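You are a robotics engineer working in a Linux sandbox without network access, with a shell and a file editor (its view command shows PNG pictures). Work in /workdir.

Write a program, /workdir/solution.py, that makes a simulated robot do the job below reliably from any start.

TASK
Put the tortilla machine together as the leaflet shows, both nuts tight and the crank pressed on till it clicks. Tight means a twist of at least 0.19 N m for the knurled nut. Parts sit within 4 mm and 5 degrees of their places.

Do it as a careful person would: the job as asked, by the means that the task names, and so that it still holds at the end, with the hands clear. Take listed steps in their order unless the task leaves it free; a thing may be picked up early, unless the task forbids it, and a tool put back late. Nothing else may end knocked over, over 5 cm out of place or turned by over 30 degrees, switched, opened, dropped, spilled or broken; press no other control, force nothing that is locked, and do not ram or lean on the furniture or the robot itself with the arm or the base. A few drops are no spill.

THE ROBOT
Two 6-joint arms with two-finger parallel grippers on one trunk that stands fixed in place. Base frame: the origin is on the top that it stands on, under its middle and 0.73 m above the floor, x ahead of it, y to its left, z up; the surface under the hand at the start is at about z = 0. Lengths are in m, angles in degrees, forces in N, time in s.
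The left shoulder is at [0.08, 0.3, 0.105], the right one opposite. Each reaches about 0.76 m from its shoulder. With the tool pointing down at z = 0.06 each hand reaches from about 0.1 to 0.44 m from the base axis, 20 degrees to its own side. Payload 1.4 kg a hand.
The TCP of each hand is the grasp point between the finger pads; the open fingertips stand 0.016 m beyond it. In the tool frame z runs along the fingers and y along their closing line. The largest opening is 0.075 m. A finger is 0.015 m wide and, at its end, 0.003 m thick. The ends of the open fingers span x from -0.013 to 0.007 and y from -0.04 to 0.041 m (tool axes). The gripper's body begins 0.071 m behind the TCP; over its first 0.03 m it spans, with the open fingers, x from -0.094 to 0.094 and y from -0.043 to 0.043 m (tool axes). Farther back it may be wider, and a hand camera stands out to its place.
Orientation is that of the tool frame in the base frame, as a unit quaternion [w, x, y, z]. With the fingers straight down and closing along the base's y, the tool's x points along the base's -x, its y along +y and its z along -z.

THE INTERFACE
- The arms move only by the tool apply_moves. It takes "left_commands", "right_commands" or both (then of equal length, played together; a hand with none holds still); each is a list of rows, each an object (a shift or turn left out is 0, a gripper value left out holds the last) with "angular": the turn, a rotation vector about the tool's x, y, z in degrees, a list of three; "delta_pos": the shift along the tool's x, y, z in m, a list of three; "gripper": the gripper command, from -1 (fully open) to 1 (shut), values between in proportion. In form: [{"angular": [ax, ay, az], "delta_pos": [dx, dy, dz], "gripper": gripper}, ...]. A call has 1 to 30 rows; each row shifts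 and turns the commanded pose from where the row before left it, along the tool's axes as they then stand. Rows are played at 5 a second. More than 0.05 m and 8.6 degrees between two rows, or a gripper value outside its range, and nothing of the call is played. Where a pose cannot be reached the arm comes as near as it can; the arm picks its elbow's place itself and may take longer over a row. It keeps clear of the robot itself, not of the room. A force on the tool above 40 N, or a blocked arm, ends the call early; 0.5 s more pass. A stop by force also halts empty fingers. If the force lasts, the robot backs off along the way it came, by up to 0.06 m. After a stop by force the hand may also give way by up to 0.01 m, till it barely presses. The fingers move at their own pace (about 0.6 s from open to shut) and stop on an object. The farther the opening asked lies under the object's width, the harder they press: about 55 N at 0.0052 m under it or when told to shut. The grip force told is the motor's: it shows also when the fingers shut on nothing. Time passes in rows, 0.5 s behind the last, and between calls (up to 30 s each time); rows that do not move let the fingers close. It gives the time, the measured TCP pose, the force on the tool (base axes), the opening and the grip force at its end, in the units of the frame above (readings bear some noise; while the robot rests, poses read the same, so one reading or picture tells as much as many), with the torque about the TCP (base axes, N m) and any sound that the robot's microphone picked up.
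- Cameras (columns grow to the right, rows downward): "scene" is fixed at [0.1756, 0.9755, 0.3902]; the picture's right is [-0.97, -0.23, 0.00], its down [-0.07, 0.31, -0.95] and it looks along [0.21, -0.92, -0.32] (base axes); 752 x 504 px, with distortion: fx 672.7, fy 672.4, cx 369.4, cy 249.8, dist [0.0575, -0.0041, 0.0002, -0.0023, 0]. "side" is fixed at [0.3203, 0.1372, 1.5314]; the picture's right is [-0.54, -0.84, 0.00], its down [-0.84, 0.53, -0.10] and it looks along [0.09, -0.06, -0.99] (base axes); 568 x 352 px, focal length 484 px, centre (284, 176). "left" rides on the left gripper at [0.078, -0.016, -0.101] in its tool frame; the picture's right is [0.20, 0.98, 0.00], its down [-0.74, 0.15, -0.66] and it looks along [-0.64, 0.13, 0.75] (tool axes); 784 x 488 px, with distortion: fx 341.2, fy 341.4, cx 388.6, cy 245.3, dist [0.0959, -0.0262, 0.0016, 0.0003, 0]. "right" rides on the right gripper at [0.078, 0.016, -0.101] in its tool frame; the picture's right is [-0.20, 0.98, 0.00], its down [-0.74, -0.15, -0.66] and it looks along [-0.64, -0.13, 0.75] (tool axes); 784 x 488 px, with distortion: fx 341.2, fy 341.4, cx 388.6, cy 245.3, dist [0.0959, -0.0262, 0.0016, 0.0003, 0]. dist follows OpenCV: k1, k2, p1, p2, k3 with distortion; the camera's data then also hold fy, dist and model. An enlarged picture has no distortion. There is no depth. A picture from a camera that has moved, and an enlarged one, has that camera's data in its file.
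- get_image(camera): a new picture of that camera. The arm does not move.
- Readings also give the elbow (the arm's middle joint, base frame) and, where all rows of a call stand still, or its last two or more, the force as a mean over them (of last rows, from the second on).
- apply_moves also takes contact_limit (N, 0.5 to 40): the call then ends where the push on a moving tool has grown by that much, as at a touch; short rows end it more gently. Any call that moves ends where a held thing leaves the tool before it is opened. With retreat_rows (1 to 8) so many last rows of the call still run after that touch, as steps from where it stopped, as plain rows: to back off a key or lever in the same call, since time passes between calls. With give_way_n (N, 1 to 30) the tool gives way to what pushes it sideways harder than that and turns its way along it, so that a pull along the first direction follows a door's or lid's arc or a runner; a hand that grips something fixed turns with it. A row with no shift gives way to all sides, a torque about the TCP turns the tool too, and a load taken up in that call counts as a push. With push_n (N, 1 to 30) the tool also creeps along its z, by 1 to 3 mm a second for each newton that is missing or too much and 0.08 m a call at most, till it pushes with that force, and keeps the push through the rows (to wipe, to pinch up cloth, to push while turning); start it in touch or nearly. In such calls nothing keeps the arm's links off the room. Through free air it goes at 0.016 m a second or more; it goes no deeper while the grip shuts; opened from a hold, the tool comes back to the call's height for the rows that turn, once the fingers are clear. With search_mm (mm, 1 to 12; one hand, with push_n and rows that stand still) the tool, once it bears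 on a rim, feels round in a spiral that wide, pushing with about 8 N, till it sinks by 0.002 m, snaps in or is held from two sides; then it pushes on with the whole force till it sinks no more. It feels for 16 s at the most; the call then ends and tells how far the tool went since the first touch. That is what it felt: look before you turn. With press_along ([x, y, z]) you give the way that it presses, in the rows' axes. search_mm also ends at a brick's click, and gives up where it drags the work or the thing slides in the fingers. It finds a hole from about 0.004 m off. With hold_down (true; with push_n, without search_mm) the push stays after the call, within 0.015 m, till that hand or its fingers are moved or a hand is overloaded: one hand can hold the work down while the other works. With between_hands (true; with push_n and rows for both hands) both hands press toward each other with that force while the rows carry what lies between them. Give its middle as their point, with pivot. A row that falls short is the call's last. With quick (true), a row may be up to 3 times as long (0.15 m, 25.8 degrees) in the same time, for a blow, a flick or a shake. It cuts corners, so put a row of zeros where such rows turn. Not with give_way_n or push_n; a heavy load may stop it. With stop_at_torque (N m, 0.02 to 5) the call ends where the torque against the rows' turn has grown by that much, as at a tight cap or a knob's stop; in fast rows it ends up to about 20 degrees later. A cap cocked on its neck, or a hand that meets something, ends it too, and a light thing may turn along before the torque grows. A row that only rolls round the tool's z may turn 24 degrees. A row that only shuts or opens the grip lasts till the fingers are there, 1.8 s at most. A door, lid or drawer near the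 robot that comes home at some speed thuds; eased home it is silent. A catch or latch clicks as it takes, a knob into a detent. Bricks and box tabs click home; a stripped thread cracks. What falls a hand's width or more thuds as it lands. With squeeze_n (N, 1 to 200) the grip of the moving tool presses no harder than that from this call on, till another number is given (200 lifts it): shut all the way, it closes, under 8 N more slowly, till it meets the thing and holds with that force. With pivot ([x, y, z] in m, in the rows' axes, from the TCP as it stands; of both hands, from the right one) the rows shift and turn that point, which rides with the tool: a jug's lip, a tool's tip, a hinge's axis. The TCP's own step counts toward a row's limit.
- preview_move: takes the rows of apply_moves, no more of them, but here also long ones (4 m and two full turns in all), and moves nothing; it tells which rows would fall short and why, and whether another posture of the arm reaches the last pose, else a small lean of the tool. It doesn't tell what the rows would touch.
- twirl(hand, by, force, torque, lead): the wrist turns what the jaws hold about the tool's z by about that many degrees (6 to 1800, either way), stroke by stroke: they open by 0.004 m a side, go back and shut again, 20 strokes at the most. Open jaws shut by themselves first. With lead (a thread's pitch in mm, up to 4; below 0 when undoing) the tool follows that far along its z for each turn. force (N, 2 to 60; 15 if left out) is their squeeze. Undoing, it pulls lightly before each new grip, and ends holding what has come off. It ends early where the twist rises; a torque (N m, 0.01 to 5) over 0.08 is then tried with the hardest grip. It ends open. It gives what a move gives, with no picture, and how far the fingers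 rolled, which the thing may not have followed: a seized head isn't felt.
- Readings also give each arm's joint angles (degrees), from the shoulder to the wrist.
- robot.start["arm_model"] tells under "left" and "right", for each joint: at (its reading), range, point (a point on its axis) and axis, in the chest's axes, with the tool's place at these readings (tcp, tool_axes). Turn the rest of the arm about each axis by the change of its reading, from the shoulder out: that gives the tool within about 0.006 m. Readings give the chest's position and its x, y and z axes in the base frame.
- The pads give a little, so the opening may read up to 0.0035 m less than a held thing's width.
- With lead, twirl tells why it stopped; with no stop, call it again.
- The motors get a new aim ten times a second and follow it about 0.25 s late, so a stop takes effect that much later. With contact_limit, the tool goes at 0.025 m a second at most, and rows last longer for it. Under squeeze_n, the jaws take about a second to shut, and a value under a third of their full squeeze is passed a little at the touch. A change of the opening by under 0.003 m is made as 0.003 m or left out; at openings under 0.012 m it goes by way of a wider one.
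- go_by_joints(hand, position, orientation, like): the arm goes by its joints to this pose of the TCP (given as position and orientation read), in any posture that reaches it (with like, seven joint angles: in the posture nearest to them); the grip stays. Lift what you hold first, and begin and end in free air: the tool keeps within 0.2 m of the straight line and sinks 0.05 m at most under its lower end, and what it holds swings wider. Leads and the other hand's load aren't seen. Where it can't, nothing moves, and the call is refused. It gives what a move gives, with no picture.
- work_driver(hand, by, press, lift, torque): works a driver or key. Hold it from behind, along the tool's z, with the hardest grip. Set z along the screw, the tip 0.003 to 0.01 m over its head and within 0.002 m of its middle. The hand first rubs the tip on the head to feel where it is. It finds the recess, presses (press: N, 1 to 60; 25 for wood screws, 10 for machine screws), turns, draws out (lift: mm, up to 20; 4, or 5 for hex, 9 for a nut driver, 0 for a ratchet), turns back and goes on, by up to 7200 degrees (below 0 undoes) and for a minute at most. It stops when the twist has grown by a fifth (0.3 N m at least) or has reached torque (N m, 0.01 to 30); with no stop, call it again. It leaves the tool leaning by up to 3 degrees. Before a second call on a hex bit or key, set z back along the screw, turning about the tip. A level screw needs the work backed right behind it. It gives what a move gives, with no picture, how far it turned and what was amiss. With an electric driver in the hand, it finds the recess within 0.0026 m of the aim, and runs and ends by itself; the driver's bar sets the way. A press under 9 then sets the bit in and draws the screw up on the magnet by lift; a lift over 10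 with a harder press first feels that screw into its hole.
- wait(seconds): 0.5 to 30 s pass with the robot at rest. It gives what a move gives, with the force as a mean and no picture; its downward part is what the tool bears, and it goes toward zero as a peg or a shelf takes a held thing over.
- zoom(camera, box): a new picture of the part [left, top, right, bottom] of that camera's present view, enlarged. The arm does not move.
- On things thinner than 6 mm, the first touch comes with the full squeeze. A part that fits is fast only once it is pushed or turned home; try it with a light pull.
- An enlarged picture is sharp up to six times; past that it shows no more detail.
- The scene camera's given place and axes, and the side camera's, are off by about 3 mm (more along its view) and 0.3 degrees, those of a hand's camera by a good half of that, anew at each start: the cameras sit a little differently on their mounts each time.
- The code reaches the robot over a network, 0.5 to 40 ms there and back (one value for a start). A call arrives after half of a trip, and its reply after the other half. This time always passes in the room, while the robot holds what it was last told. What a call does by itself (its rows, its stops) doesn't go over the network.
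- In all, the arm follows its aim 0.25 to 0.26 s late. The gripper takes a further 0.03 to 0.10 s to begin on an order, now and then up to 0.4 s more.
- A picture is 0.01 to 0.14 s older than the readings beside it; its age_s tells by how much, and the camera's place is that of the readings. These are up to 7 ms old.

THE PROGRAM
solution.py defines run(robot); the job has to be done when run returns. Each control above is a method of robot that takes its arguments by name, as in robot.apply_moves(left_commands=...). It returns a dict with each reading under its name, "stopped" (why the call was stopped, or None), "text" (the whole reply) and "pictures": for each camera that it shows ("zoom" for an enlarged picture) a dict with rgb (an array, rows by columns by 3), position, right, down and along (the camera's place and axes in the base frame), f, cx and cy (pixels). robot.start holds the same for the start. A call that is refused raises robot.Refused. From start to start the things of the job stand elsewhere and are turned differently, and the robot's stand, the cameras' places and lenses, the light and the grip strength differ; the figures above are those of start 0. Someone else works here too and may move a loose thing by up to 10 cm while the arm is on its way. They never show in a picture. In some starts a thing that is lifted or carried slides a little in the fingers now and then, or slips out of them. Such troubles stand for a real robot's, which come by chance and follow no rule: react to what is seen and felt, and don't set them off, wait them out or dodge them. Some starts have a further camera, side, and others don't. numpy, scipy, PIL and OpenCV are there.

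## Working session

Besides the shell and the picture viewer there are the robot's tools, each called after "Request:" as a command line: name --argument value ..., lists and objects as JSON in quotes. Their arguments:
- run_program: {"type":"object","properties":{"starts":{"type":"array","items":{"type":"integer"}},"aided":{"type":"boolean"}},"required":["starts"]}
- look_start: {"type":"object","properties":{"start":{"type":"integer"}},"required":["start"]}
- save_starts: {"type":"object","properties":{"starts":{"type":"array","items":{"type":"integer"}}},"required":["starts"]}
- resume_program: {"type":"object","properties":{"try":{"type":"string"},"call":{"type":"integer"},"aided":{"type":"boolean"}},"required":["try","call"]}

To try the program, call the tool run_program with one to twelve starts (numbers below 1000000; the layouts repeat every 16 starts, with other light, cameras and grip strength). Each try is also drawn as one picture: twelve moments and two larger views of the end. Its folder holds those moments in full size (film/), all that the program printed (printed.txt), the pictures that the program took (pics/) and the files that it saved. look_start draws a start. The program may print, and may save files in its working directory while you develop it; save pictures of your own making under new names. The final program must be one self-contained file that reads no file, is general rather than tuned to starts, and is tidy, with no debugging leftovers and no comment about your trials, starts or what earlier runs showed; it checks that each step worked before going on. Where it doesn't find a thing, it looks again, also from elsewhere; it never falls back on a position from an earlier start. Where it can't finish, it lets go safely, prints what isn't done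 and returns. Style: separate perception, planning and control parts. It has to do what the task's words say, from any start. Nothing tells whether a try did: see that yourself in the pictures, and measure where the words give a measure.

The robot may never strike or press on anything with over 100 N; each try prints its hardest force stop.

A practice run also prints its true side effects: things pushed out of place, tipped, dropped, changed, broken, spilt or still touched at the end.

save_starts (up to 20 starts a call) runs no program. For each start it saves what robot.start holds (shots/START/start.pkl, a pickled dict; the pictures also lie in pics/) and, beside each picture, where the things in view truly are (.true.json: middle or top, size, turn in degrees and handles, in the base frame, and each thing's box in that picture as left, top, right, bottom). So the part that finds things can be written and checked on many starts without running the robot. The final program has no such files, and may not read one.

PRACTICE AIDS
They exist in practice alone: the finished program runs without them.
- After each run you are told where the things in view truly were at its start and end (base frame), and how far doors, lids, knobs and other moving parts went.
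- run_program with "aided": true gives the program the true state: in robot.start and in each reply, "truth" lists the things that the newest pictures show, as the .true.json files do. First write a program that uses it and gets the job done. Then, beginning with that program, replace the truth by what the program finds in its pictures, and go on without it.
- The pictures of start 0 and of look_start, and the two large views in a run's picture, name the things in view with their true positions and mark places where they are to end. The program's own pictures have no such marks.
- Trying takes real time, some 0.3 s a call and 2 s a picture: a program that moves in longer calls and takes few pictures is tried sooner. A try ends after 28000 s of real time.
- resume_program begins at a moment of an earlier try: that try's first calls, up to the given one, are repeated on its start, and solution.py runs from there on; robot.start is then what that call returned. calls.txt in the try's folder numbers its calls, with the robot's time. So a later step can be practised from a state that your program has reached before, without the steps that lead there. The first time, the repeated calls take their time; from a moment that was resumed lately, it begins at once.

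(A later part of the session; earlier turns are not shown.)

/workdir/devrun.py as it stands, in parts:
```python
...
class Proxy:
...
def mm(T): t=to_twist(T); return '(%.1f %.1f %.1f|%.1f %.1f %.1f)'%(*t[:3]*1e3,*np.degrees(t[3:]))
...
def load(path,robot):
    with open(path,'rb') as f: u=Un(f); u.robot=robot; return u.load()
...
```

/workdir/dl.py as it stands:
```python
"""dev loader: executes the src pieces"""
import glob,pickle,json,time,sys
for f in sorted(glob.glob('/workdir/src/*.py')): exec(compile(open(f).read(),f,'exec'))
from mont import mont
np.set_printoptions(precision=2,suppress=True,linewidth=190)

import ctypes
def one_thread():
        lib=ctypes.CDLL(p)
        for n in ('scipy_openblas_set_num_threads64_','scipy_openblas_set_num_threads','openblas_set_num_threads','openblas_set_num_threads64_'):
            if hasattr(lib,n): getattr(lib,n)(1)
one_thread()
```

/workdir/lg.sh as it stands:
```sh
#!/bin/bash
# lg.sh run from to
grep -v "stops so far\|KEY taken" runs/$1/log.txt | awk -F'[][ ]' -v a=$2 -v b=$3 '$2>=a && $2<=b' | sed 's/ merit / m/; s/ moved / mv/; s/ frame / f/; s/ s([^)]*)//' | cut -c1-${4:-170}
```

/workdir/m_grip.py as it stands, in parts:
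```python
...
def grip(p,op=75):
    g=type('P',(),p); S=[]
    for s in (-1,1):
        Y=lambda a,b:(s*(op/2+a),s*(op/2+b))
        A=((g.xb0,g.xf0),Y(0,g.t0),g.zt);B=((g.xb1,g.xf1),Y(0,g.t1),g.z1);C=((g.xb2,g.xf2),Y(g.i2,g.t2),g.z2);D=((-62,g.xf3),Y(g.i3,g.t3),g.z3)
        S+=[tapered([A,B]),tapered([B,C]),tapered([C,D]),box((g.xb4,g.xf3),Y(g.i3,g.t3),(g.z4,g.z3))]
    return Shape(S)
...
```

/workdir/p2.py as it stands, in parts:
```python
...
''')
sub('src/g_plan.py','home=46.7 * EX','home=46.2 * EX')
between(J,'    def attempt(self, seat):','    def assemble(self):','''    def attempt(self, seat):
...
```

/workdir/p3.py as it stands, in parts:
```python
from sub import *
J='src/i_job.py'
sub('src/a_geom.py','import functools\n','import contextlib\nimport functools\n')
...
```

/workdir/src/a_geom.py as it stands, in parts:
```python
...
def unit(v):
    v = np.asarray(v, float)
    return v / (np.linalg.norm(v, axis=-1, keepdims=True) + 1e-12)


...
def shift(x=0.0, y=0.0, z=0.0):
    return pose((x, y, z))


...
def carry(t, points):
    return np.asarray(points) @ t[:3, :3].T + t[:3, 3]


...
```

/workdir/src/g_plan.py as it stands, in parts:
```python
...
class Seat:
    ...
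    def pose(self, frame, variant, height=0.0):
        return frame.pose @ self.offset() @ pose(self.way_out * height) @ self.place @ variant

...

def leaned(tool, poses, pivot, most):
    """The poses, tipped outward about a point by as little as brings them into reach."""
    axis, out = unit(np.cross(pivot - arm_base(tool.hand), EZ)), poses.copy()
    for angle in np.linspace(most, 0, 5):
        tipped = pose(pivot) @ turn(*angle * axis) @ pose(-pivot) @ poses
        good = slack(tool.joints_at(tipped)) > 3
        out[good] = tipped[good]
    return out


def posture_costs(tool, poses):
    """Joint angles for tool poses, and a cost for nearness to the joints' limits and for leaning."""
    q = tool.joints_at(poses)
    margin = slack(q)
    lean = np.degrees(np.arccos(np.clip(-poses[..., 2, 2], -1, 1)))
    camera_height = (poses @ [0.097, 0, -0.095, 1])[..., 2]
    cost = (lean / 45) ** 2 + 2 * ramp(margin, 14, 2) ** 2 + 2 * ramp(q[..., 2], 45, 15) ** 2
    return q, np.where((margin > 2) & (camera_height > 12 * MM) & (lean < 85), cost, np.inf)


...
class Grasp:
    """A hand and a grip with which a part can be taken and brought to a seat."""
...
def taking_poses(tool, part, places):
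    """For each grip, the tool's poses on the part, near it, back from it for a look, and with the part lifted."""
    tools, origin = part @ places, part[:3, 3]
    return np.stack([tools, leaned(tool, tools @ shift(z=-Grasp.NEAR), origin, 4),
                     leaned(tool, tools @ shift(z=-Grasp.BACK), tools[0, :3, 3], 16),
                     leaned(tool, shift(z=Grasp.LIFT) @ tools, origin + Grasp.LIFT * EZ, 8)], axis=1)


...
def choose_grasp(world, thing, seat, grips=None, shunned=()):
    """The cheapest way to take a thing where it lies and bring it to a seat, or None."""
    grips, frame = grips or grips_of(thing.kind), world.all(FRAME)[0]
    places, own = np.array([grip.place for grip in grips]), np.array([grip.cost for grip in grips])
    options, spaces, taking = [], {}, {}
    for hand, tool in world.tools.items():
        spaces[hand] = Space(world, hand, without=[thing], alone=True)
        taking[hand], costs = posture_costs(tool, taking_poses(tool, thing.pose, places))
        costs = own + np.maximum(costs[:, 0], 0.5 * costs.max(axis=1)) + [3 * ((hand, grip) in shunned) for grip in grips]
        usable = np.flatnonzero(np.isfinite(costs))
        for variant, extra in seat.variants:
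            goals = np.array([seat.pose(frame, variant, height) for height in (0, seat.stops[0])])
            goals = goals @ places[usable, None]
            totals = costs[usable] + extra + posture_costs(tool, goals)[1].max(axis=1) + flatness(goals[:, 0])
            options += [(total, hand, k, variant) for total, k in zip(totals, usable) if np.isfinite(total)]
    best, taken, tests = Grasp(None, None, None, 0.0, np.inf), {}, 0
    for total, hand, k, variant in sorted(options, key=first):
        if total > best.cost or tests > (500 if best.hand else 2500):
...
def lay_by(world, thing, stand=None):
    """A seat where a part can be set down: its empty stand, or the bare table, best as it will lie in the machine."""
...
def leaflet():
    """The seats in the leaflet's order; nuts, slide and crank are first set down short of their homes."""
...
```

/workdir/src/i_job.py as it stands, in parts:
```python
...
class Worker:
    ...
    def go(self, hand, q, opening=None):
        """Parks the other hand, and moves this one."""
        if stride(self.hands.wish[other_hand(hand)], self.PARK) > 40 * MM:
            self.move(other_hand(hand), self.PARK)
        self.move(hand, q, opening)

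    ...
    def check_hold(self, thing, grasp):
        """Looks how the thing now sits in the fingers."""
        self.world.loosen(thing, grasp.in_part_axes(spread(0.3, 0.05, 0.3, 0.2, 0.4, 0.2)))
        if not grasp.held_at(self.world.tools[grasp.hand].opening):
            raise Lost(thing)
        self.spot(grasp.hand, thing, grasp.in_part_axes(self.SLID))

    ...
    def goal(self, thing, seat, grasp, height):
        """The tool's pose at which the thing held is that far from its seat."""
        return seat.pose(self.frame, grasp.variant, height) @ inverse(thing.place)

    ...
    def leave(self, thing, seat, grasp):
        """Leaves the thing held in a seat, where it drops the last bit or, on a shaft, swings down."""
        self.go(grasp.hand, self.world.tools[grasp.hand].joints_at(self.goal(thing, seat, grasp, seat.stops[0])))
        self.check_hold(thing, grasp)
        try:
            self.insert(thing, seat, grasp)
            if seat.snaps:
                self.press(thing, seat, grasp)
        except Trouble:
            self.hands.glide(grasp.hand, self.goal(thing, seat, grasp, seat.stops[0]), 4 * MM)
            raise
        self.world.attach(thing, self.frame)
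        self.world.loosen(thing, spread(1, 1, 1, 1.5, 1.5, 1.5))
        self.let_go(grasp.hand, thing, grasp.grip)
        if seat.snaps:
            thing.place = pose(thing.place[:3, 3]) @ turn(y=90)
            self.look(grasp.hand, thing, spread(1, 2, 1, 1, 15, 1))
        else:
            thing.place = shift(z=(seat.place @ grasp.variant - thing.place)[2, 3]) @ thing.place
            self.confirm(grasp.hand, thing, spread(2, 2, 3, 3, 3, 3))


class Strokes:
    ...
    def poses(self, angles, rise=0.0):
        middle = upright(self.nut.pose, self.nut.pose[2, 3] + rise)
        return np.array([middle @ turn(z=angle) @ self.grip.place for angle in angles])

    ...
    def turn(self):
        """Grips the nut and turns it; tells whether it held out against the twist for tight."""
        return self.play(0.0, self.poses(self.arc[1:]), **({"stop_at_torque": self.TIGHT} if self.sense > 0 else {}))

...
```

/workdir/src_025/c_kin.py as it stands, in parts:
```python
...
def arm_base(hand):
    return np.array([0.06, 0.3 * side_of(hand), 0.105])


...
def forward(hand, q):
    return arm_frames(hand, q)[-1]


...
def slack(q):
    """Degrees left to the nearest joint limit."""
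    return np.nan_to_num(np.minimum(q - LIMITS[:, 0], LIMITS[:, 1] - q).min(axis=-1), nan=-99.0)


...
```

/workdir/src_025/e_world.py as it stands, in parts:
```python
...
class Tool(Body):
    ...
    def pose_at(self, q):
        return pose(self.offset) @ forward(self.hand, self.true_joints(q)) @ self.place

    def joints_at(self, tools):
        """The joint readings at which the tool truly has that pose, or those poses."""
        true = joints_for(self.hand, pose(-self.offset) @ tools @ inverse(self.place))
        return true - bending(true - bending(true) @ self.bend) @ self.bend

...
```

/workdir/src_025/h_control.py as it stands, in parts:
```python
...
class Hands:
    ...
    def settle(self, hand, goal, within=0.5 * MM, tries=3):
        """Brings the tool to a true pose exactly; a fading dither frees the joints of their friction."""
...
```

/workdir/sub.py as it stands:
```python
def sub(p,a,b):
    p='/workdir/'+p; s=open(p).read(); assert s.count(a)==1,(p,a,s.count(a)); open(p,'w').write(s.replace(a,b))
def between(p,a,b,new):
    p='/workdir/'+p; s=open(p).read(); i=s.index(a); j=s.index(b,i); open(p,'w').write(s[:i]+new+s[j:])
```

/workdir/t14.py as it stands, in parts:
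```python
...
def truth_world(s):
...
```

```bash
cd /workdir && cat > p4.py <<'EOF'
from sub import *
G='src/g_plan.py'; J='src/i_job.py'
between(G,'def leaned(tool','def posture_costs','''def leaned(tool, poses, pivots, most):
    """The poses, tipped outward about a point, or each about its own, by as little as brings them into reach."""
    pivots, out = np.broadcast_to(pivots, (len(poses), 3)), poses.copy()
    axis = unit(np.cross(pivots.mean(axis=0) - arm_base(tool.hand), EZ))
    for angle in np.linspace(most, 0, 5):
        tipped = turn(*angle * axis) @ poses
        tipped[:, :3, 3] += pivots - carry(turn(*angle * axis), pivots)
        good = slack(tool.joints_at(tipped)) > 3
        out[good] = tipped[good]
    return out


''')
sub(G,'''    tools, origin = part @ places, part[:3, 3]
    return np.stack([tools, leaned(tool, tools @ shift(z=-Grasp.NEAR), origin, 4),
                     leaned(tool, tools @ shift(z=-Grasp.BACK), tools[0, :3, 3], 16),
''','''    points, origin = (part @ places)[:, :3, 3], part[:3, 3]
    tools = leaned(tool, part @ places, points, 6)
    return np.stack([tools, leaned(tool, tools @ shift(z=-Grasp.NEAR), origin, 4),
                     leaned(tool, tools @ shift(z=-Grasp.BACK), points, 16),
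''')
sub(G,'''        taking[hand], costs = posture_costs(tool, taking_poses(tool, thing.pose, places))
        costs = own + np.maximum(costs[:, 0], 0.5 * costs.max(axis=1)) + [3 * ((hand, grip) in shunned) for grip in grips]
''','''        poses = taking_poses(tool, thing.pose, places)
        taking[hand], costs = posture_costs(tool, poses)
        askew = np.degrees(np.linalg.norm((poses[:, 0] - thing.pose @ places)[:, :3, 1], axis=1))
        costs = own + 0.8 * askew + np.maximum(costs[:, 0], 0.5 * costs.max(axis=1))
        costs += [3 * ((hand, grip) in shunned) for grip in grips]
''')
sub(J,'''        self.go(grasp.hand, self.world.tools[grasp.hand].joints_at(self.goal(thing, seat, grasp, seat.stops[0])))
        self.check_hold(thing, grasp)
        try:
''','''        self.go(grasp.hand, self.world.tools[grasp.hand].joints_at(self.goal(thing, seat, grasp, seat.stops[0])))
        self.check_hold(thing, grasp)
        self.hands.settle(grasp.hand, self.goal(thing, seat, grasp, seat.stops[0]), 1.5 * MM, 1)
        try:
''')
EOF
python p4.py && cat sub.py && cat > t45.py <<'EOF'
# graspability with extreme arm offsets in all layouts: python t45.py guard 0 1 2
from devtools import *
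from t14 import truth_world
only=[a for a in sys.argv[1:] if not a.isdigit()]
Q0=np.array([0.3,25.8,76.5,79.3,89.7,0.3])
def bent(w,b):
    for h,t in w.tools.items():
        t.bend=np.r_[b,np.zeros(5)]; t.offset=np.zeros(3); t.offset=(forward(h,Q0)-t.pose_at(Q0))[:3,3]
for s in [int(a) for a in sys.argv[1:] if a.isdigit()]:
    out=[]
    for b in ([0,0,0,0,0,0],[0,-.4,-.6,-5.5,2,4],[0,0,-.6,-5.5,-2,-4],[0,.3,.3,5.5,2,-4],[0,0,.3,5.5,-2,4]):
        w=truth_world(s); bent(w,b); frame=w.all(FRAME)[0]; used=[]; line=[]
        for seat in leaflet():
            ths=[t for t in w.all(seat.kind) if t not in used]
            if only and not any(o in seat.name for o in only): ths[0].place=seat.pose(frame,np.eye(4)); used.append(ths[0]); continue
            g,th=min([(choose_grasp(w,t,seat),t) for t in ths],key=lambda e:e[0].cost if e[0] else 99); used.append(th); via=''
            if (g is None or g.cost>9) and seat.kind is not GUARD:
                lb=lay_by(w,th); g1=choose_grasp(w,th,lb)
                if g1: via='via%.0f>'%g1.cost; th.place=lb.pose(frame,g1.variant); g=choose_grasp(w,th,seat)
            if g is None: line.append(seat.name[:5]+':'+via+'NONE')
            else:
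                ask=gap(g.poses(w.tools[g.hand],th)[0],th.pose@g.grip.place)[1]
                line.append('%s:%s%s%.1f%s'%(seat.name[:5],via,g.hand[0],g.cost,'/%.1f'%ask if ask>.1 else ''))
            th.place=seat.pose(frame,np.eye(4) if g is None else g.variant)
        out.append(' '.join(line))
    print(s,(' | ' if only else '\n   ').join(out),flush=True)
EOF
(python t45.py guard 0 1 2 3 4 5 6 7 & python t45.py guard 8 9 10 11 12 13 14 15; wait)
```

```text
def sub(p,a,b):
    p='/workdir/'+p; s=open(p).read(); assert s.count(a)==1,(p,a,s.count(a)); open(p,'w').write(s.replace(a,b))
def between(p,a,b,new):
    p='/workdir/'+p; s=open(p).read(); i=s.index(a); j=s.index(b,i); open(p,'w').write(s[:i]+new+s[j:])
0 gear :l2.8 | gear :l6.3/3.0 | gear :l6.2/3.0 | gear :l2.0 | gear :l2.0
8 gear :l2.8 | gear :l6.3/3.0 | gear :l6.2/3.0 | gear :l2.0 | gear :l2.0
9 gear :l2.8 | gear :l6.3/3.0 | gear :l6.2/3.0 | gear :l2.0 | gear :l2.0
1 gear :l2.8 | gear :l6.3/3.0 | gear :l6.2/3.0 | gear :l2.0 | gear :l2.0
10 gear :l2.8 | gear :l6.3/3.0 | gear :l6.2/3.0 | gear :l2.0 | gear :l2.0
2 gear :l2.6 | gear :l4.2 | gear :l4.1 | gear :l2.2 | gear :l2.1
11 gear :l2.6 | gear :l4.2 | gear :l4.1 | gear :l2.2 | gear :l2.1
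3 gear :l2.8 | gear :l6.0/3.0 | gear :l5.9/3.0 | gear :l2.1 | gear :l2.1
12 gear :l2.6 | gear :l4.2 | gear :l4.1 | gear :l2.2 | gear :l2.1
4 gear :l3.0 | gear :l8.2/4.5 | gear :l7.6/4.5 | gear :l2.1 | gear :l2.2
13 gear :l2.8 | gear :l6.3/3.0 | gear :l6.2/3.0 | gear :l2.0 | gear :l2.0
5 gear :l2.8 | gear :l6.3/3.0 | gear :l6.2/3.0 | gear :l2.0 | gear :l2.0
14 gear :l4.1 | gear :NONE | gear :NONE | gear :l2.3 | gear :l2.6
6 gear :l4.1 | gear :NONE | gear :NONE | gear :l2.3 | gear :l2.6
15 gear :l3.1 | gear :l7.5/4.5 | gear :l7.4/4.5 | gear :l2.1 | gear :l2.2
7 gear :l2.8 | gear :l6.3/3.0 | gear :l6.2/3.0 | gear :l2.0 | gear :l2.0
```

```bash
cd /workdir && cat > t46.py <<'EOF'
from devrun import *
class R: start=None; Refused=Exception
for a in sys.argv[1:]:
    run,n=a.split(':'); job=load('runs/%s/st/%s.pkl'%(run,n),Proxy(R)); w=job.world
    seat=job.seats[6]; th=w.all(GUARD)[0]; g=choose_grasp(w,th,seat); t=w.tools[g.hand]
    print(a,g.hand,g.cost,mm(g.grip.place),gap(g.poses(t,th)[0],th.pose@g.grip.place),slack(t.joints_at(g.poses(t,th))))
EOF
python t46.py 027_start63:345 027_start46:525; ./lg.sh 027_start46 190 300 150; ls runs/027_start46/ov | tr '\n' ' '
```

```text
027_start63:345 left 4.072897623911488 (-38.8 -4.0 100.9|0.0 170.0 0.0) (np.float64(0.0), np.float64(1.499999999996384)) [4.49 4.32 7.23 5.06]
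027_start46:525 left 8.126026348300487 (-38.8 -4.0 100.9|0.0 170.0 0.0) (np.float64(5.594315114139762e-17), np.float64(2.9999999999925704)) [4.94 3.04 8.41 5.75]
[192 343s]  look r nut m0.19 NOT TAKEN mv(-0.1 0.1 -0.4|0.1 -0.1 -0.1) at (0.4 -68.0 125.7|0.0 -0.1 120.1) bear 0.84/776
[193 348s]  lookout True [29. -2. 95. 68. 74. 30.]
[194 348s]  look l nut m0.41  mv(5.7 -1.9 0.0|-3.1 -9.3 -0.0) at (-1.9 -62.3 125.6|8.0 -9.0 119.6) bear 0.82/609
[197 353s]  look r nut m0.21 NOT TAKEN mv(1.1 0.5 -0.3|0.1 0.0 0.0) at (0.4 -66.6 125.6|-0.1 -0.0 120.0) bear 0.83/821
[198 358s]  lookout True [30. -2. 95. 67. 75. 30.]
[199 358s]  look l nut m0.20 NOT TAKEN mv(0.0 -0.0 -0.0|-0.0 -0.0 0.0) at (-0.8 -66.7 125.7|0.1 0.1 120.1) bear 0.69/606
[202 363s]  lower 7.0->-1.0: 3.5 [0. 2. 4.]
[205 372s]  wiggle True
[206 373s]  lower 1.5->-1.0: -0.5 [ 0. -0.  1.]
[208 374s]  look r nut m0.21 NOT TAKEN mv(0.6 -0.3 -0.1|0.0 0.0 0.1) at (4.7 -70.0 118.5|-1.5 -0.4 120.1) bear 0.82/869
[209 378s]  lookout True [30. -2. 95. 68. 75. 30.]
[210 378s]  look l nut m0.00 NOT TAKEN mv(0.0 -0.0 -0.0|-0.0 -0.0 0.0) at (4.0 -70.1 118.6|-1.3 -0.4 120.1) bear 0.69/588
[213 387s]  lookout True [30. -1. 94. 68. 75. 30.]
[216 391s]  look r nut m0.20 NOT TAKEN mv(0.0 0.4 0.1|0.0 -0.1 0.0) at (1.6 -68.1 128.0|0.2 -0.3 119.9) bear 0.82/848
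[217 393s]  lookout True [30. -2. 95. 68. 75. 30.]
[218 393s]  look l nut m0.00 NOT TAKEN mv(0.0 -0.0 -0.0|-0.0 -0.0 0.0) at (0.6 -68.6 128.2|0.4 -0.1 120.0) bear 0.70/582
[220 395s]  look l nut m0.00 NOT TAKEN mv(0.0 0.0 -0.0|-0.0 -0.0 -0.0) at (0.5 -68.6 128.2|0.4 -0.1 120.0) bear 0.85/588
[223 399s]  look r nut m0.19 NOT TAKEN mv(-0.5 -0.1 0.1|-0.0 0.1 -0.0) at (0.9 -67.3 125.9|-0.4 0.0 120.1) bear 0.82/838
[224 401s]  lookout True [30. -2. 95. 68. 75. 30.]
[225 401s]  look l nut m0.00 NOT TAKEN mv(0.0 0.0 -0.0|-0.0 -0.0 -0.0) at (-0.0 -67.6 126.0|-0.3 0.0 119.9) bear 0.82/618
[227 403s]  look l nut m0.18 NOT TAKEN mv(0.0 0.0 -0.0|-0.0 -0.0 -0.0) at (-0.0 -67.6 126.0|-0.2 0.0 120.1) bear 0.84/612
[229 405s]  lower 7.0->-1.0: 3.5 [1. 1. 3.]
[232 414s]  wiggle True
[233 415s]  lower 1.5->-1.0: -0.5 [ 2.  2. -1.]
[235 416s]  look r nut m0.21 NOT TAKEN mv(0.3 -0.1 0.2|-0.0 0.1 0.1) at (7.0 -68.7 118.6|-1.2 -0.5 119.9) bear 0.82/862
[236 418s]  lookout True [30. -2. 95. 68. 75. 30.]
[237 418s]  look l nut m0.00 NOT TAKEN mv(0.0 0.0 -0.0|-0.0 -0.0 -0.0) at (5.6 -69.0 119.0|-0.9 -0.3 119.9) bear 0.84/606
[242 425s]  look r nut m0.18 NOT TAKEN mv(-0.4 0.2 -0.2|0.0 -0.0 -0.1) at (0.1 -68.7 125.1|0.1 0.1 120.0) bear 0.81/856
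[243 427s]  lookout True [30. -2. 95. 68. 75. 30.]
[244 427s]  look l nut m0.22 NOT TAKEN mv(0.0 0.0 -0.0|-0.0 -0.0 -0.0) at (-0.9 -69.0 125.4|0.1 0.1 120.1) bear 0.82/618
[246 429s]  look l nut m0.18 NOT TAKEN mv(-0.0 0.0 -0.0|-0.0 -0.0 -0.0) at (-0.9 -69.0 125.4|0.1 0.1 120.0) bear 0.83/615
[249 433s]  look r nut m0.19 NOT TAKEN mv(0.4 -0.1 -0.2|0.0 -0.0 -0.0) at (0.4 -68.0 125.8|-0.1 0.1 119.9) bear 0.83/852
[250 435s]  lookout True [30. -2. 95. 68. 75. 30.]
[251 435s]  look l nut m0.00 NOT TAKEN mv(0.0 0.0 -0.0|-0.0 0.0 -0.0) at (-0.4 -68.2 125.7|0.0 0.1 119.8) bear 0.83/615
[253 437s]  look l nut m0.18 NOT TAKEN mv(0.0 0.0 -0.0|-0.0 0.0 -0.0) at (-0.4 -68.1 125.7|0.0 0.1 119.8) bear 0.83/606
[255 439s]  lower 7.0->-1.0: 3.3 [2. 2. 5.]
[258 448s]  wiggle True
[259 449s]  lower 1.3->-1.0: -0.6 [ 0.  0. -2.]
[261 450s]  look r nut m0.23 NOT TAKEN mv(-0.2 0.1 0.0|-0.0 -0.0 -0.0) at (6.1 -68.4 118.5|-1.2 -0.4 119.9) bear 0.83/854
[262 452s]  lookout True [30. -2. 95. 68. 75. 30.]
[263 452s]  look l nut m0.00 NOT TAKEN mv(0.0 0.0 -0.0|-0.0 -0.0 -0.0) at (5.0 -68.6 118.6|-1.0 -0.4 119.9) bear 0.83/615
[268 459s]  look r nut m0.20 NOT TAKEN mv(-0.1 -0.0 0.1|-0.0 -0.0 0.0) at (1.1 -68.2 126.2|-0.3 -0.2 120.2) bear 0.84/849
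[269 461s]  lookout True [30. -2. 95. 68. 75. 30.]
[270 461s]  look l nut m0.00 NOT TAKEN mv(0.0 0.0 -0.0|-0.0 -0.0 -0.0) at (0.2 -68.4 126.3|-0.1 -0.1 120.2) bear 0.84/606
[272 462s]  look l nut m0.31  mv(-1.5 0.5 0.1|-0.1 -0.4 0.0) at (0.5 -69.9 126.4|0.2 -0.5 120.2) bear 0.86/597
[275 467s]  look r nut m0.19 NOT TAKEN mv(-0.7 0.1 -0.4|0.1 0.0 -0.0) at (0.4 -68.4 125.7|-0.1 -0.0 120.1) bear 0.82/846
[276 469s]  lookout True [30. -2. 95. 68. 75. 30.]
[277 469s]  look l nut m0.00 NOT TAKEN mv(0.2 -0.0 -0.0|0.0 0.0 -0.0) at (-0.5 -68.8 125.7|0.1 -0.1 120.0) bear 0.83/627
[279 471s]  look l nut m0.19 NOT TAKEN mv(0.0 -0.0 -0.0|-0.0 -0.0 -0.0) at (-0.6 -68.8 125.7|0.1 -0.1 120.0) bear 0.83/624
[281 473s]  lower 7.0->-1.0: 2.7 [2. 1. 3.]
[285 485s]  wiggle True
[286 485s]  lower 0.7->-1.0: -1.1 [-4. -2. -3.]
[288 486s]  look r nut m0.20 NOT TAKEN mv(0.4 -0.2 0.2|0.0 -0.1 -0.0) at (7.2 -69.0 118.3|-1.5 0.1 119.9) bear 0.82/856
[289 489s]  lookout True [30. -2. 95. 68. 75. 30.]
[290 489s]  look l nut m0.00 NOT TAKEN mv(0.0 0.0 -0.0|-0.0 -0.0 -0.0) at (6.3 -69.1 118.7|-1.3 0.2 119.9) bear 0.83/621
[293 493s] PRINT nut: the nut does not go in
[293 493s] FAILED nut 
[293 493s] == checkpoint nut cpu 143 mem 624
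[294 494s]  fingers r 0.0 -> 22.1 F 58.4
[297 500s]  look r nut m0.52  mv(-4.9 1.6 0.7|3.1 7.8 -0.3) at (4.9 -69.3 136.2|-11.9 4.3 179.2) bear 0.74/702
[300 503s]  look r nut m0.44  mv(-0.5 1.1 -0.0|-0.0 0.7 0.1) at (1.2 -68.9 126.1|-1.4 -0.1 180.0) whit 0.80/552
0004.jpg 0006.jpg 0008.jpg 0010.jpg 0012.jpg 0014.jpg 0016.jpg 0018.jpg 0020.jpg 0022.jpg 0024.jpg 0026.jpg 0028.jpg 0030.jpg 0032.jpg 0034.jpg 0036.jpg 0038.jpg 0040.jpg 0042.jpg 0048.jpg 0050.jpg 0054.jpg 0057.jpg 0059.jpg 0068.jpg 0071.jpg 0073.jpg 0075.jpg 0081.jpg 0083.jpg 0087.jpg 0089.jpg 0097.jpg 0100.jpg 0103.jpg 0105.jpg 0111.jpg 0113.jpg 0116.jpg 0128.jpg 0131.jpg 0134.jpg 0136.jpg 0138.jpg 0140.jpg 0143.jpg 0145.jpg 0152.jpg 0154.jpg 0158.jpg 0165.jpg 0168.jpg 0171.jpg 0173.jpg 0179.jpg 0182.jpg 0184.jpg 0187.jpg 0189.jpg 0192.jpg 0194.jpg 0197.jpg 0199.jpg 0208.jpg 0210.jpg 0216.jpg 0218.jpg 0220.jpg 0223.jpg 0225.jpg 0227.jpg 0235.jpg 0237.jpg 0242.jpg 0244.jpg 0246.jpg 0249.jpg 0251.jpg 0253.jpg 0261.jpg 0263.jpg 0268.jpg 0270.jpg 0272.jpg 0275.jpg 0277.jpg 0279.jpg 0288.jpg 0290.jpg 0297.jpg 0300.jpg 0303.jpg 0305.jpg 0309.jpg 0311.jpg 0316.jpg 0318.jpg 0322.jpg 0325.jpg 0333.jpg 0340.jpg 0347.jpg 0350.jpg 0353.jpg 0356.jpg 0359.jpg 0365.jpg 0367.jpg 0369.jpg 0373.jpg 0375.jpg 0381.jpg 0383.jpg 0387.jpg 0389.jpg 0392.jpg 0396.jpg 0399.jpg 0404.jpg 0412.jpg 0419.jpg 0426.jpg 0429.jpg 0432.jpg 0435.jpg 0441.jpg 0443.jpg 0445.jpg 0447.jpg 0456.jpg 0458.jpg 0460.jpg 0467.jpg 0471.jpg 0475.jpg 0481.jpg 0483.jpg 0485.jpg 0487.jpg 0496.jpg 0498.jpg 0500.jpg 0507.jpg 0511.jpg 0515.jpg 0521.jpg 0523.jpg 0525.jpg 
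```

```bash
cd /workdir && ./lg.sh 027_start46 166 190 150; cat crop.py; python crop.py 027_start46 182:250,170,560,400:o 184:250,170,560,400:o 187:250,170,560,400:o 197:250,170,560,400:o 197:250,170,560,400 297:250,170,560,400:o
```

```text
[168 289s]  look r bearing bar m0.82  mv(-0.6 -0.2 0.6|-1.1 -0.0 -0.0) at (-0.1 68.8 86.7|-1.1 0.3 0.2) blue 0.82/903
[168 289s] DONE bearing bar (-0.1 68.8 86.7|-1.1 0.3 0.2)
[168 289s] == checkpoint bearing bar cpu 113 mem 624
[171 300s]  look r nut m0.80  mv(0.4 -0.9 0.0|0.1 0.1 -0.1) at (-37.5 167.8 7.8|-0.5 -0.1 5.7) bear 0.86/328
[173 302s]  look r nut m0.44  mv(0.1 -0.0 0.0|0.0 0.0 -0.0) at (-37.4 167.8 7.8|-0.5 -0.1 5.7) -
[173 302s] approach nut right c0.6 rel0.0 w24.8 (1.9 -0.6 20.5|-177.8 28.2 0.0)
[177 308s]  fingers r 0.0 -> 23.1 F 57.9
[179 310s]  look r nut m0.33  mv(0.9 0.6 -0.1|0.7 0.8 -0.1) at (-35.5 167.9 35.8|-0.2 0.7 5.6) -
[182 324s]  look r nut m0.22 NOT TAKEN mv(1.2 2.1 -0.5|0.2 -0.1 0.2) at (-1.1 -71.4 138.7|0.8 -0.3 119.8) bear 0.82/812
[183 328s]  lookout True [40. -2. 96. 67. 90. -0.]
[184 328s]  look l nut m0.29 NOT TAKEN mv(0.0 0.0 0.0|-0.0 0.0 0.0) at (-2.2 -71.5 138.7|1.0 -0.3 119.8) bear 0.83/558
[187 333s]  look r nut m0.18 NOT TAKEN mv(-1.4 -0.1 0.8|0.1 -0.0 -0.2) at (1.7 -68.8 127.2|-0.2 -0.2 119.8) bear 0.82/790
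[188 338s]  lookout True [31. -2. 95. 68. 75. 30.]
[189 338s]  look l nut m0.00 NOT TAKEN mv(-0.0 -0.0 0.0|0.0 -0.0 -0.0) at (1.0 -69.1 127.1|-0.1 -0.2 119.8) bear 0.67/576
"""crop.py run call:x0,y0,x1,y1[:o] ... (coordinates as in the overlay; o = overlay instead of raw)"""
import sys,cv2,numpy as np,glob,os
def pictures(run):
    calls=[l.split() for l in open('/workdir/runs/%s/calls.txt'%run)]; ns=[int(c[0]) for c in calls if c[3]=='get_image']
    fs=sorted((f for f in glob.glob('/workdir/runs/%s/pics/*.png'%run) if not os.path.basename(f).startswith('000')),key=lambda f:int(os.path.basename(f).split('_')[0]))
    return dict(zip(ns[-len(fs):],fs))
ims=[]; box=None
for a in sys.argv[1:]:
    if '_start' in a or a=='rp': run=a; continue
    f,*b=a.split(':')
    if b and ',' in b[0]: box=list(map(int,b[0].split(',')))
    x0,y0,x1,y1=box
    im=(cv2.imread('runs/%s/ov/%04d.jpg'%(run,int(f))) if 'o' in b else cv2.imread(pictures(run)[int(f)])[::-1,::-1])[y0:y1,x0:x1]
    s=min(500/im.shape[1],400/im.shape[0]); im=cv2.resize(im,None,fx=s,fy=s,interpolation=cv2.INTER_CUBIC); cv2.putText(im,f,(5,20),0,0.6,(255,0,255),2); ims.append(im)
H,W=max(i.shape[0] for i in ims),max(i.shape[1] for i in ims); ims=[np.pad(i,((0,H-i.shape[0]),(0,W-i.shape[1]),(0,0))) for i in ims]
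while len(ims)>3 and len(ims)%3: ims.append(ims[0]*0)
cv2.imwrite('v/a.jpg',np.vstack([np.hstack(ims[i:i+3]) for i in range(0,len(ims),3)]))
```

```bash
cd /workdir && cat src/f_sight.py
```

```text
# =============================================================================
# Perception: finding things and keeping track of them
# =============================================================================

TABLE = ((0.08, 0.66), (-0.72, 0.72))
WALL = ((0.74, 0.9), (-0.7, 0.1), (-0.007, 0.01))
WANTED = {FRAME: 1, SLIDE: 1, BLUE: 1, HOPPER: 1, GUARD: 1, WHITE: 1, LID: 1, BAR: 2, NUT: 2, CRANK: 1}


@functools.lru_cache(maxsize=None)
def gripper_at(millimetres):
    return gripper_shape(millimetres * MM)


def in_level_axes(place, cov):
    """A covariance given in the base's axes, about the pose's origin, in the pose's own axes."""
    back = adjoint(pose(rotation=place[:3, :3].T))
    return back @ cov @ back.T


def first(entry):
    return entry[0]


def upright(place, height):
    return shift(*place[:2, 3], height) @ turn(z=heading(place))


def nearest_twin(kind, place, like):
    """Of the poses that look the same, the one nearest to another."""
    if kind.axis is not None:
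        swing = np.cross(like[:3, kind.axis], place[:3, kind.axis])
        angle = np.arctan2(np.linalg.norm(swing), like[:3, kind.axis] @ place[:3, kind.axis])
        return pose(place[:3, 3], turn(*np.degrees(angle) * unit(swing))[:3, :3] @ like[:3, :3])
    return min((place @ same for same in kind.same), key=lambda twin: gap(twin, like)[1])


class Sight:
    """Reads pictures into the world."""

    FAIR, GOOD, SURE, PROOF = 0.3, 0.4, 0.5, 0.12
    WINDOW = spread(8, 8, 8, 4, 4, 4)

    def __init__(self, world, start):
        self.world, self.casts, self.stands, self.saw_machine = world, {hand: [] for hand in HANDS}, {}, False
        for hand in HANDS:
            self.calibrate(hand, start["pictures"][hand])

    def view(self, hand, picture):
        return View(picture, np.median(self.casts[hand], axis=0) if self.casts[hand] else (1, 1, 1))

    def calibrate(self, hand, picture):
        """The empty fingers show how the camera sits on the hand, and its colour cast."""
        world, view = self.world, View(picture)
        tool, camera = world.tools[hand], world.cameras[hand]
        fingers = gripper_shape(tool.opening)
        found = match(view, fingers, world.between(camera, tool)[0], world.doubt(camera, tool) + World.FLOOR)
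        if found.merit > self.SURE and world.surprise(camera, tool, found) < 5:
            world.learn(camera, tool, found)
        place = world.between(camera, tool)[0]
        spots = fingers.spots[facing_spots(fingers, inverse(place)[:3, 3])]
        colours = view.rgb[view.cells(carry(place, spots[in_sight(view, fingers, place, spots, ())]))] + 1.0
        self.casts[hand].append(np.median(colours / colours.mean(axis=1, keepdims=True), axis=0))

    def hands_before(self, hand):
        back = inverse(self.world.cameras[hand].pose)
        return [(gripper_at(round(tool.opening / MM)), back @ tool.pose, (0.7 if name == hand else 8) * MM)
                for name, tool in self.world.tools.items()]

    def things_before(self, camera, but=None):
        return [(thing.kind.shape, inverse(camera) @ thing.pose, 0.3 * MM) for thing in self.world.things
                if thing is not but and thing.kind is not BOARD]

    def fit(self, hand, view, thing, slack=None, loose=None):
        """Matches a thing where it is expected; with slack, the thing or the loose body may have shifted that much."""
        world, camera = self.world, self.world.cameras[hand]
        covers = self.hands_before(hand) + self.things_before(camera.pose, thing)
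        cov = np.linalg.inv(np.linalg.inv(world.doubt(camera, thing) + 4 * thing.kind.floor) + np.linalg.inv(self.WINDOW))
        lever = adjoint(inverse(world.between(loose or thing, thing)[0]))
        covs = [cov] if slack is None else [cov + share * lever @ slack @ lever.T for share in (0.15, 1)]
        return max((match(view, thing.kind.shape, world.between(camera, thing)[0], cov, covers) for cov in covs),
                   key=lambda found: found.evidence)

    def track(self, hand, view, thing, slack=None, loose=None):
        """Takes in where a picture shows a thing, if that is credible; the slack is used only where it pays."""
        world, camera = self.world, self.world.cameras[hand]
        found, least = self.fit(hand, view, thing), self.FAIR if isinstance(thing.parent, Tool) else self.GOOD

        def likely(candidate):
            return candidate.credible(least) and world.surprise(camera, thing, candidate) < 5

        if slack is not None and found.length:
            wide = self.fit(hand, view, thing, slack, loose)
            if wide.credible(least) and (wide.evidence > found.evidence + 25 or not likely(found)):
                found = wide
                if world.surprise(camera, thing, found) > 2.5:
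                    world.loosen(loose or thing, slack)
        if likely(found):
            world.learn(camera, thing, found)
            found.taken = True
        return found

    def anchor(self, hand, view, members):
        """Places a hand by that member of the machine which its picture shows best; returns it, or None."""
        tool = self.world.tools[hand]
        for slack, least in ((None, 0.6), (6 * Tool.REST, 0.5)):
            fits = [(self.fit(hand, view, thing, slack, tool), thing) for thing in members]
            evidence, thing = max(((found.evidence * (found.merit > least), thing) for found, thing in fits),
                                  key=first, default=(0, None))
            if evidence > 60 and self.track(hand, view, thing, slack, tool).taken:
                return thing
        return None

    def track_all(self, hand, view, sought=None, slack=None):
        """Tracks the things in view, the machine first; returns the match of the one sought."""
        back, near = inverse(self.world.cameras[hand].pose), []
        for thing in sorted(self.world.things, key=lambda thing: -thing.kind.shape.radius):
            middle = carry(back @ thing.pose, thing.kind.shape.centre)
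            if thing is not sought and (thing.kind is FRAME or middle[2] > 0
                                        and np.linalg.norm(middle) < (0.5 if sought is None else 0.3)):
                near.append(thing)
        anchor = self.anchor(hand, view, [thing for thing in near if FRAME in (thing.kind, thing.parent and thing.parent.kind)])
        self.saw_machine, found = anchor is not None, sought and self.track(hand, view, sought, slack)
        for thing in near:
            if thing is not anchor:
                self.track(hand, view, thing)
        return found

    def register(self, shots):
        """Places the cameras of earlier pictures by the things known so far."""
        world = self.world
        now = {hand: forward(hand, tool.q) for hand, tool in world.tools.items()}
        for shot in nearest_first(shots, carry(world.all(FRAME)[0].pose, FRAME.shape.centre)):
            world.follow(shot.hand, shot.read)
            self.track_all(shot.hand, shot.view)
            shot.camera, shot.doubt = world.cameras[shot.hand].pose, world.doubt(None, world.cameras[shot.hand])
        for hand, read in now.items():
            world.follow(hand, read)

    def discover(self, shots, kind, rests, area=TABLE):
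        """Searches pictures for one more thing of a kind, and believes it if they agree on it."""
        guesses = []
        for shot in shots:
            shot.covers = shot.hands + self.things_before(shot.camera)
            free = shot.view.free_of([cover[:2] for cover in shot.covers])
            guesses += [guess for rest in rests for guess in scan(shot.view, shot.camera, kind, rest, area, free)]
        guesses = [(score, place) for score, place in guesses if not self.taken(kind, place)]
        votes = [score + sum(s ** 3 for s, other in guesses if alike(kind, place, other, 1.6)) for score, place in guesses]
        chosen = []
        for k in np.argsort(votes)[::-1]:
            if len(chosen) < 3 + len(rests) and not any(alike(kind, guesses[k][1], other) for other in chosen):
                chosen.append(guesses[k][1])
        if not chosen:
            return None
        tilt = 0.3 if kind is FRAME or kind in STORED.values() else max(5, np.degrees(3.5 * MM / kind.shape.radius))
        best = max((verify(shots, kind, place, tilt) for place in chosen), key=first)
        if len(kind.same) == 1 and kind is not NUT:
            reverse = pose(best[1][:3, 3], turn(z=180)[:3, :3] @ best[1][:3, :3])
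            best = max(best, verify(shots, kind, reverse, tilt), key=first)
        if tilt > 1 and best[1][2, 2] > 0.9:
            flat = shift(*carry(best[1], kind.shape.centre)[:2]) @ turn(z=heading(best[1])) @ kind.rests[0]
            evidence, *found = max((verify(shots, kind, at(z=level) @ flat, 0.7) for level in (0, BOARD_TOP)), key=first)
            best = max(best, (1.1 * evidence, *found), key=first)
        evidence, place, cov = best
        if evidence < self.PROOF or self.taken(kind, place):
            return None
        if kind is FRAME:
            return self.world.add(kind, upright(place, 0), spread(30, 30, 0.1, 0.05, 0.05, 10))
        return self.add(kind, place, 2 * cov + in_level_axes(place, spread(2.5, 2.5, 1, 0.2, 0.2, 1)))

    def add(self, kind, place, cov):
        """A new thing, as uncertain as the frame and by that much more."""
        frame = self.world.all(FRAME)[0]
        thing = self.world.add(kind, inverse(frame.pose) @ place, cov, frame)
        self.world.attach(thing, None)
        return thing

    def discover_boards(self, shots):
        """Finds the boards in a plan of the table that shows where the pictures saw wood."""
        step, (xs, ys) = 2.5 * MM, TABLE
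        grid = np.stack(np.meshgrid(np.arange(*xs, step), np.arange(*ys, step), [BOARD_TOP * MM]), axis=-1)[:, :, 0]
        votes = []
        for shot in shots:
            shot.covers = shot.hands + self.things_before(shot.camera)
            seen = carry(inverse(shot.camera), grid)
            cells = shot.view.cells(seen)
            shown = shot.view.free_of([cover[:2] for cover in shot.covers])[cells] & (seen[..., 2] > 0.05)
            votes.append(shown * (2 * shot.view.tone("wood")[cells].astype(float) - 1) / np.sum(seen ** 2, axis=-1))
        plan = np.tanh(np.sum(votes, axis=0) / 10).astype(np.float32)
        half = int(BOARD.shape.radius / step) + 1
        outline = BOARD.shape.corners[[0, 2, 6, 4]]
        masks = [cv2.fillConvexPoly(np.zeros((2 * half + 1,) * 2, np.float32),
                                    np.round(carry(turn(z=yaw), outline)[:, :2] / step + half).astype(np.int32), 1)
                 for yaw in range(0, 180, 3)]
        scores = np.array([cv2.filter2D(plan, -1, mask / mask.sum(), borderType=cv2.BORDER_CONSTANT) for mask in masks])
        for _ in range(5):
            k, row, column = np.unravel_index(scores.argmax(), scores.shape)
            place = shift(*grid[row, column, :2]) @ turn(z=3 * k)
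            evidence = verify(shots, BOARD, place, 0.3)[0]
            if evidence > self.PROOF:
                self.add(BOARD, place, spread(2.5, 2.5, 0.1, 0.05, 0.05, 1.5))
            if len(self.world.all(BOARD)) == 2:
                break
            scores[:, np.linalg.norm(grid - grid[row, column], axis=-1) < (0.25 if evidence > self.PROOF else 0.1)] = -1

    def discover_rack(self, shots):
        """Finds the towel rack on the wall behind the table by its rods and dark knobs, in pictures that look level."""
        self.register(shots)
        grid = np.stack(np.meshgrid(*(np.arange(*ends, 0.007) for ends in WALL)), axis=-1).reshape(-1, 3)
        knobs = np.array([solid.corners.mean(axis=0) for solid in RACK.shape.solids if solid.tone == "black"])
        samples, scores = np.tile(sketch(RACK.shape, 160, 15, 90)[0], (len(grid), 1)), 0.0
        for shot in shots:
            view, back = shot.view, inverse(shot.camera)
            free, shifts = view.free_of([cover[:2] for cover in shot.hands]), grid @ back[:3, :3].T
            dark = cv2.blur(cv2.dilate(view.tone("black").astype(np.float32), np.ones((5, 5))), (7, 7))
            scores += (edge_fit(view, np.where(free, view.edge_map(9), np.nan), RACK.shape, back, samples, shifts)
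                       * (1 + seen_mean(np.where(free, dark, np.nan)[view.cells(carry(back, knobs) + shifts[:, None])])))
        evidence, place, _ = max((verify(shots, RACK, pose(grid[k]), 0.3) for k in np.argsort(-scores)[:4]), key=first)
        if scores.max() > 0.65 * len(shots) and evidence > -0.1:
            self.world.rack = upright(place, 0)

    def discover_stored(self, shots, kind):
        """Finds a part that stands in its holder, and notes the holder too."""
        thing = self.discover(shots, STORED[kind], STORED[kind].rests)
        if thing is not None:
            thing.kind = kind
            thing.place = upright(thing.place, thing.place[2, 3])
            self.stands[kind] = self.world.add(STANDS[kind], np.eye(4), World.FLOOR, thing)
        return thing

    def stand(self, kind):
        """The cradle or holder in which that kind of part was found, or None."""
        return self.stands[kind] if self.stands.get(kind) in self.world.things else None

    def missing(self):
        return [kind for kind, count in WANTED.items() for _ in range(count - len(self.world.all(kind)))]

    def discover_missing(self, shots, area=TABLE):
        """Searches the pictures for all that is not yet known, the plainest things first."""
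        for kind in self.missing():
            if kind is not FRAME and not self.world.all(FRAME):
                return
            thing = self.discover_stored(shots, kind) if kind in STANDS and self.stand(kind) is None else None
            for rests in (kind.rests[:1], kind.rests[1:]):
                if thing is None and rests:
                    thing = self.discover(shots, kind, rests, area)
            if thing is not None and kind in (FRAME, HOPPER) and area is TABLE:
                self.register(shots)
        if not self.world.all(BOARD):
            self.discover_boards(shots)
        self.register(shots)

    def taken(self, kind, place):
        """Whether a known thing already fills that place."""
        middle = carry(place, kind.shape.centre)
        return any(np.linalg.norm(carry(thing.pose, thing.kind.shape.centre) - middle)
                   < 0.35 * min(kind.shape.radius, thing.kind.shape.radius) + 4 * MM
                   for thing in self.world.things if thing.kind is not BOARD)


class Shot:
    """A picture kept for searching, with the camera's place and the hands that block it."""

    def __init__(self, sight, hand, view):
        world = sight.world
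        self.hand, self.view, self.read = hand, view, forward(hand, world.tools[hand].q)
        self.camera, self.doubt = world.cameras[hand].pose, world.doubt(None, world.cameras[hand])
        self.hands = self.covers = sight.hands_before(hand)


def nearest_first(shots, point):
    """The pictures in the order of how near and how central they show a point."""
    offsets = [carry(inverse(shot.camera), point) for shot in shots]
    return [shots[k] for k in np.argsort([np.linalg.norm(offset) + np.hypot(*offset[:2]) for offset in offsets])]


def verify(shots, kind, place, tilt):
    """Refines a guess picture by picture; returns the evidence for it, its pose and covariance."""
    cov, evidence = in_level_axes(place, spread(7, 7, 1 if tilt < 1 else 5, tilt, tilt, max(tilt, 7))), 0.0
    for shot in nearest_first(shots, carry(place, kind.shape.centre))[:7]:
        back = inverse(shot.camera)
        lever = adjoint(inverse(place) @ shot.camera)
        blur = lever @ shot.doubt @ lever.T + World.FLOOR
        found = match(shot.view, kind.shape, back @ place, cov + blur, shot.covers)
        whole = 7 * kind.shape.radius * shot.view.focus[0] / 0.3
        evidence += (found.merit - 0.45) * ramp(found.length, 0.1 * whole, 0.7 * whole)
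        if found.merit > 0.4:
            soften = np.linalg.inv(np.eye(6) + found.knowledge @ blur)
            pull = soften @ (found.knowledge @ to_twist(inverse(back @ place) @ found.place) + found.pull)
            cov = np.linalg.inv(np.linalg.inv(cov) + soften @ found.knowledge)
            place = place @ from_twist(cov @ pull)
    return evidence, place, (cov + cov.T) / 2
```

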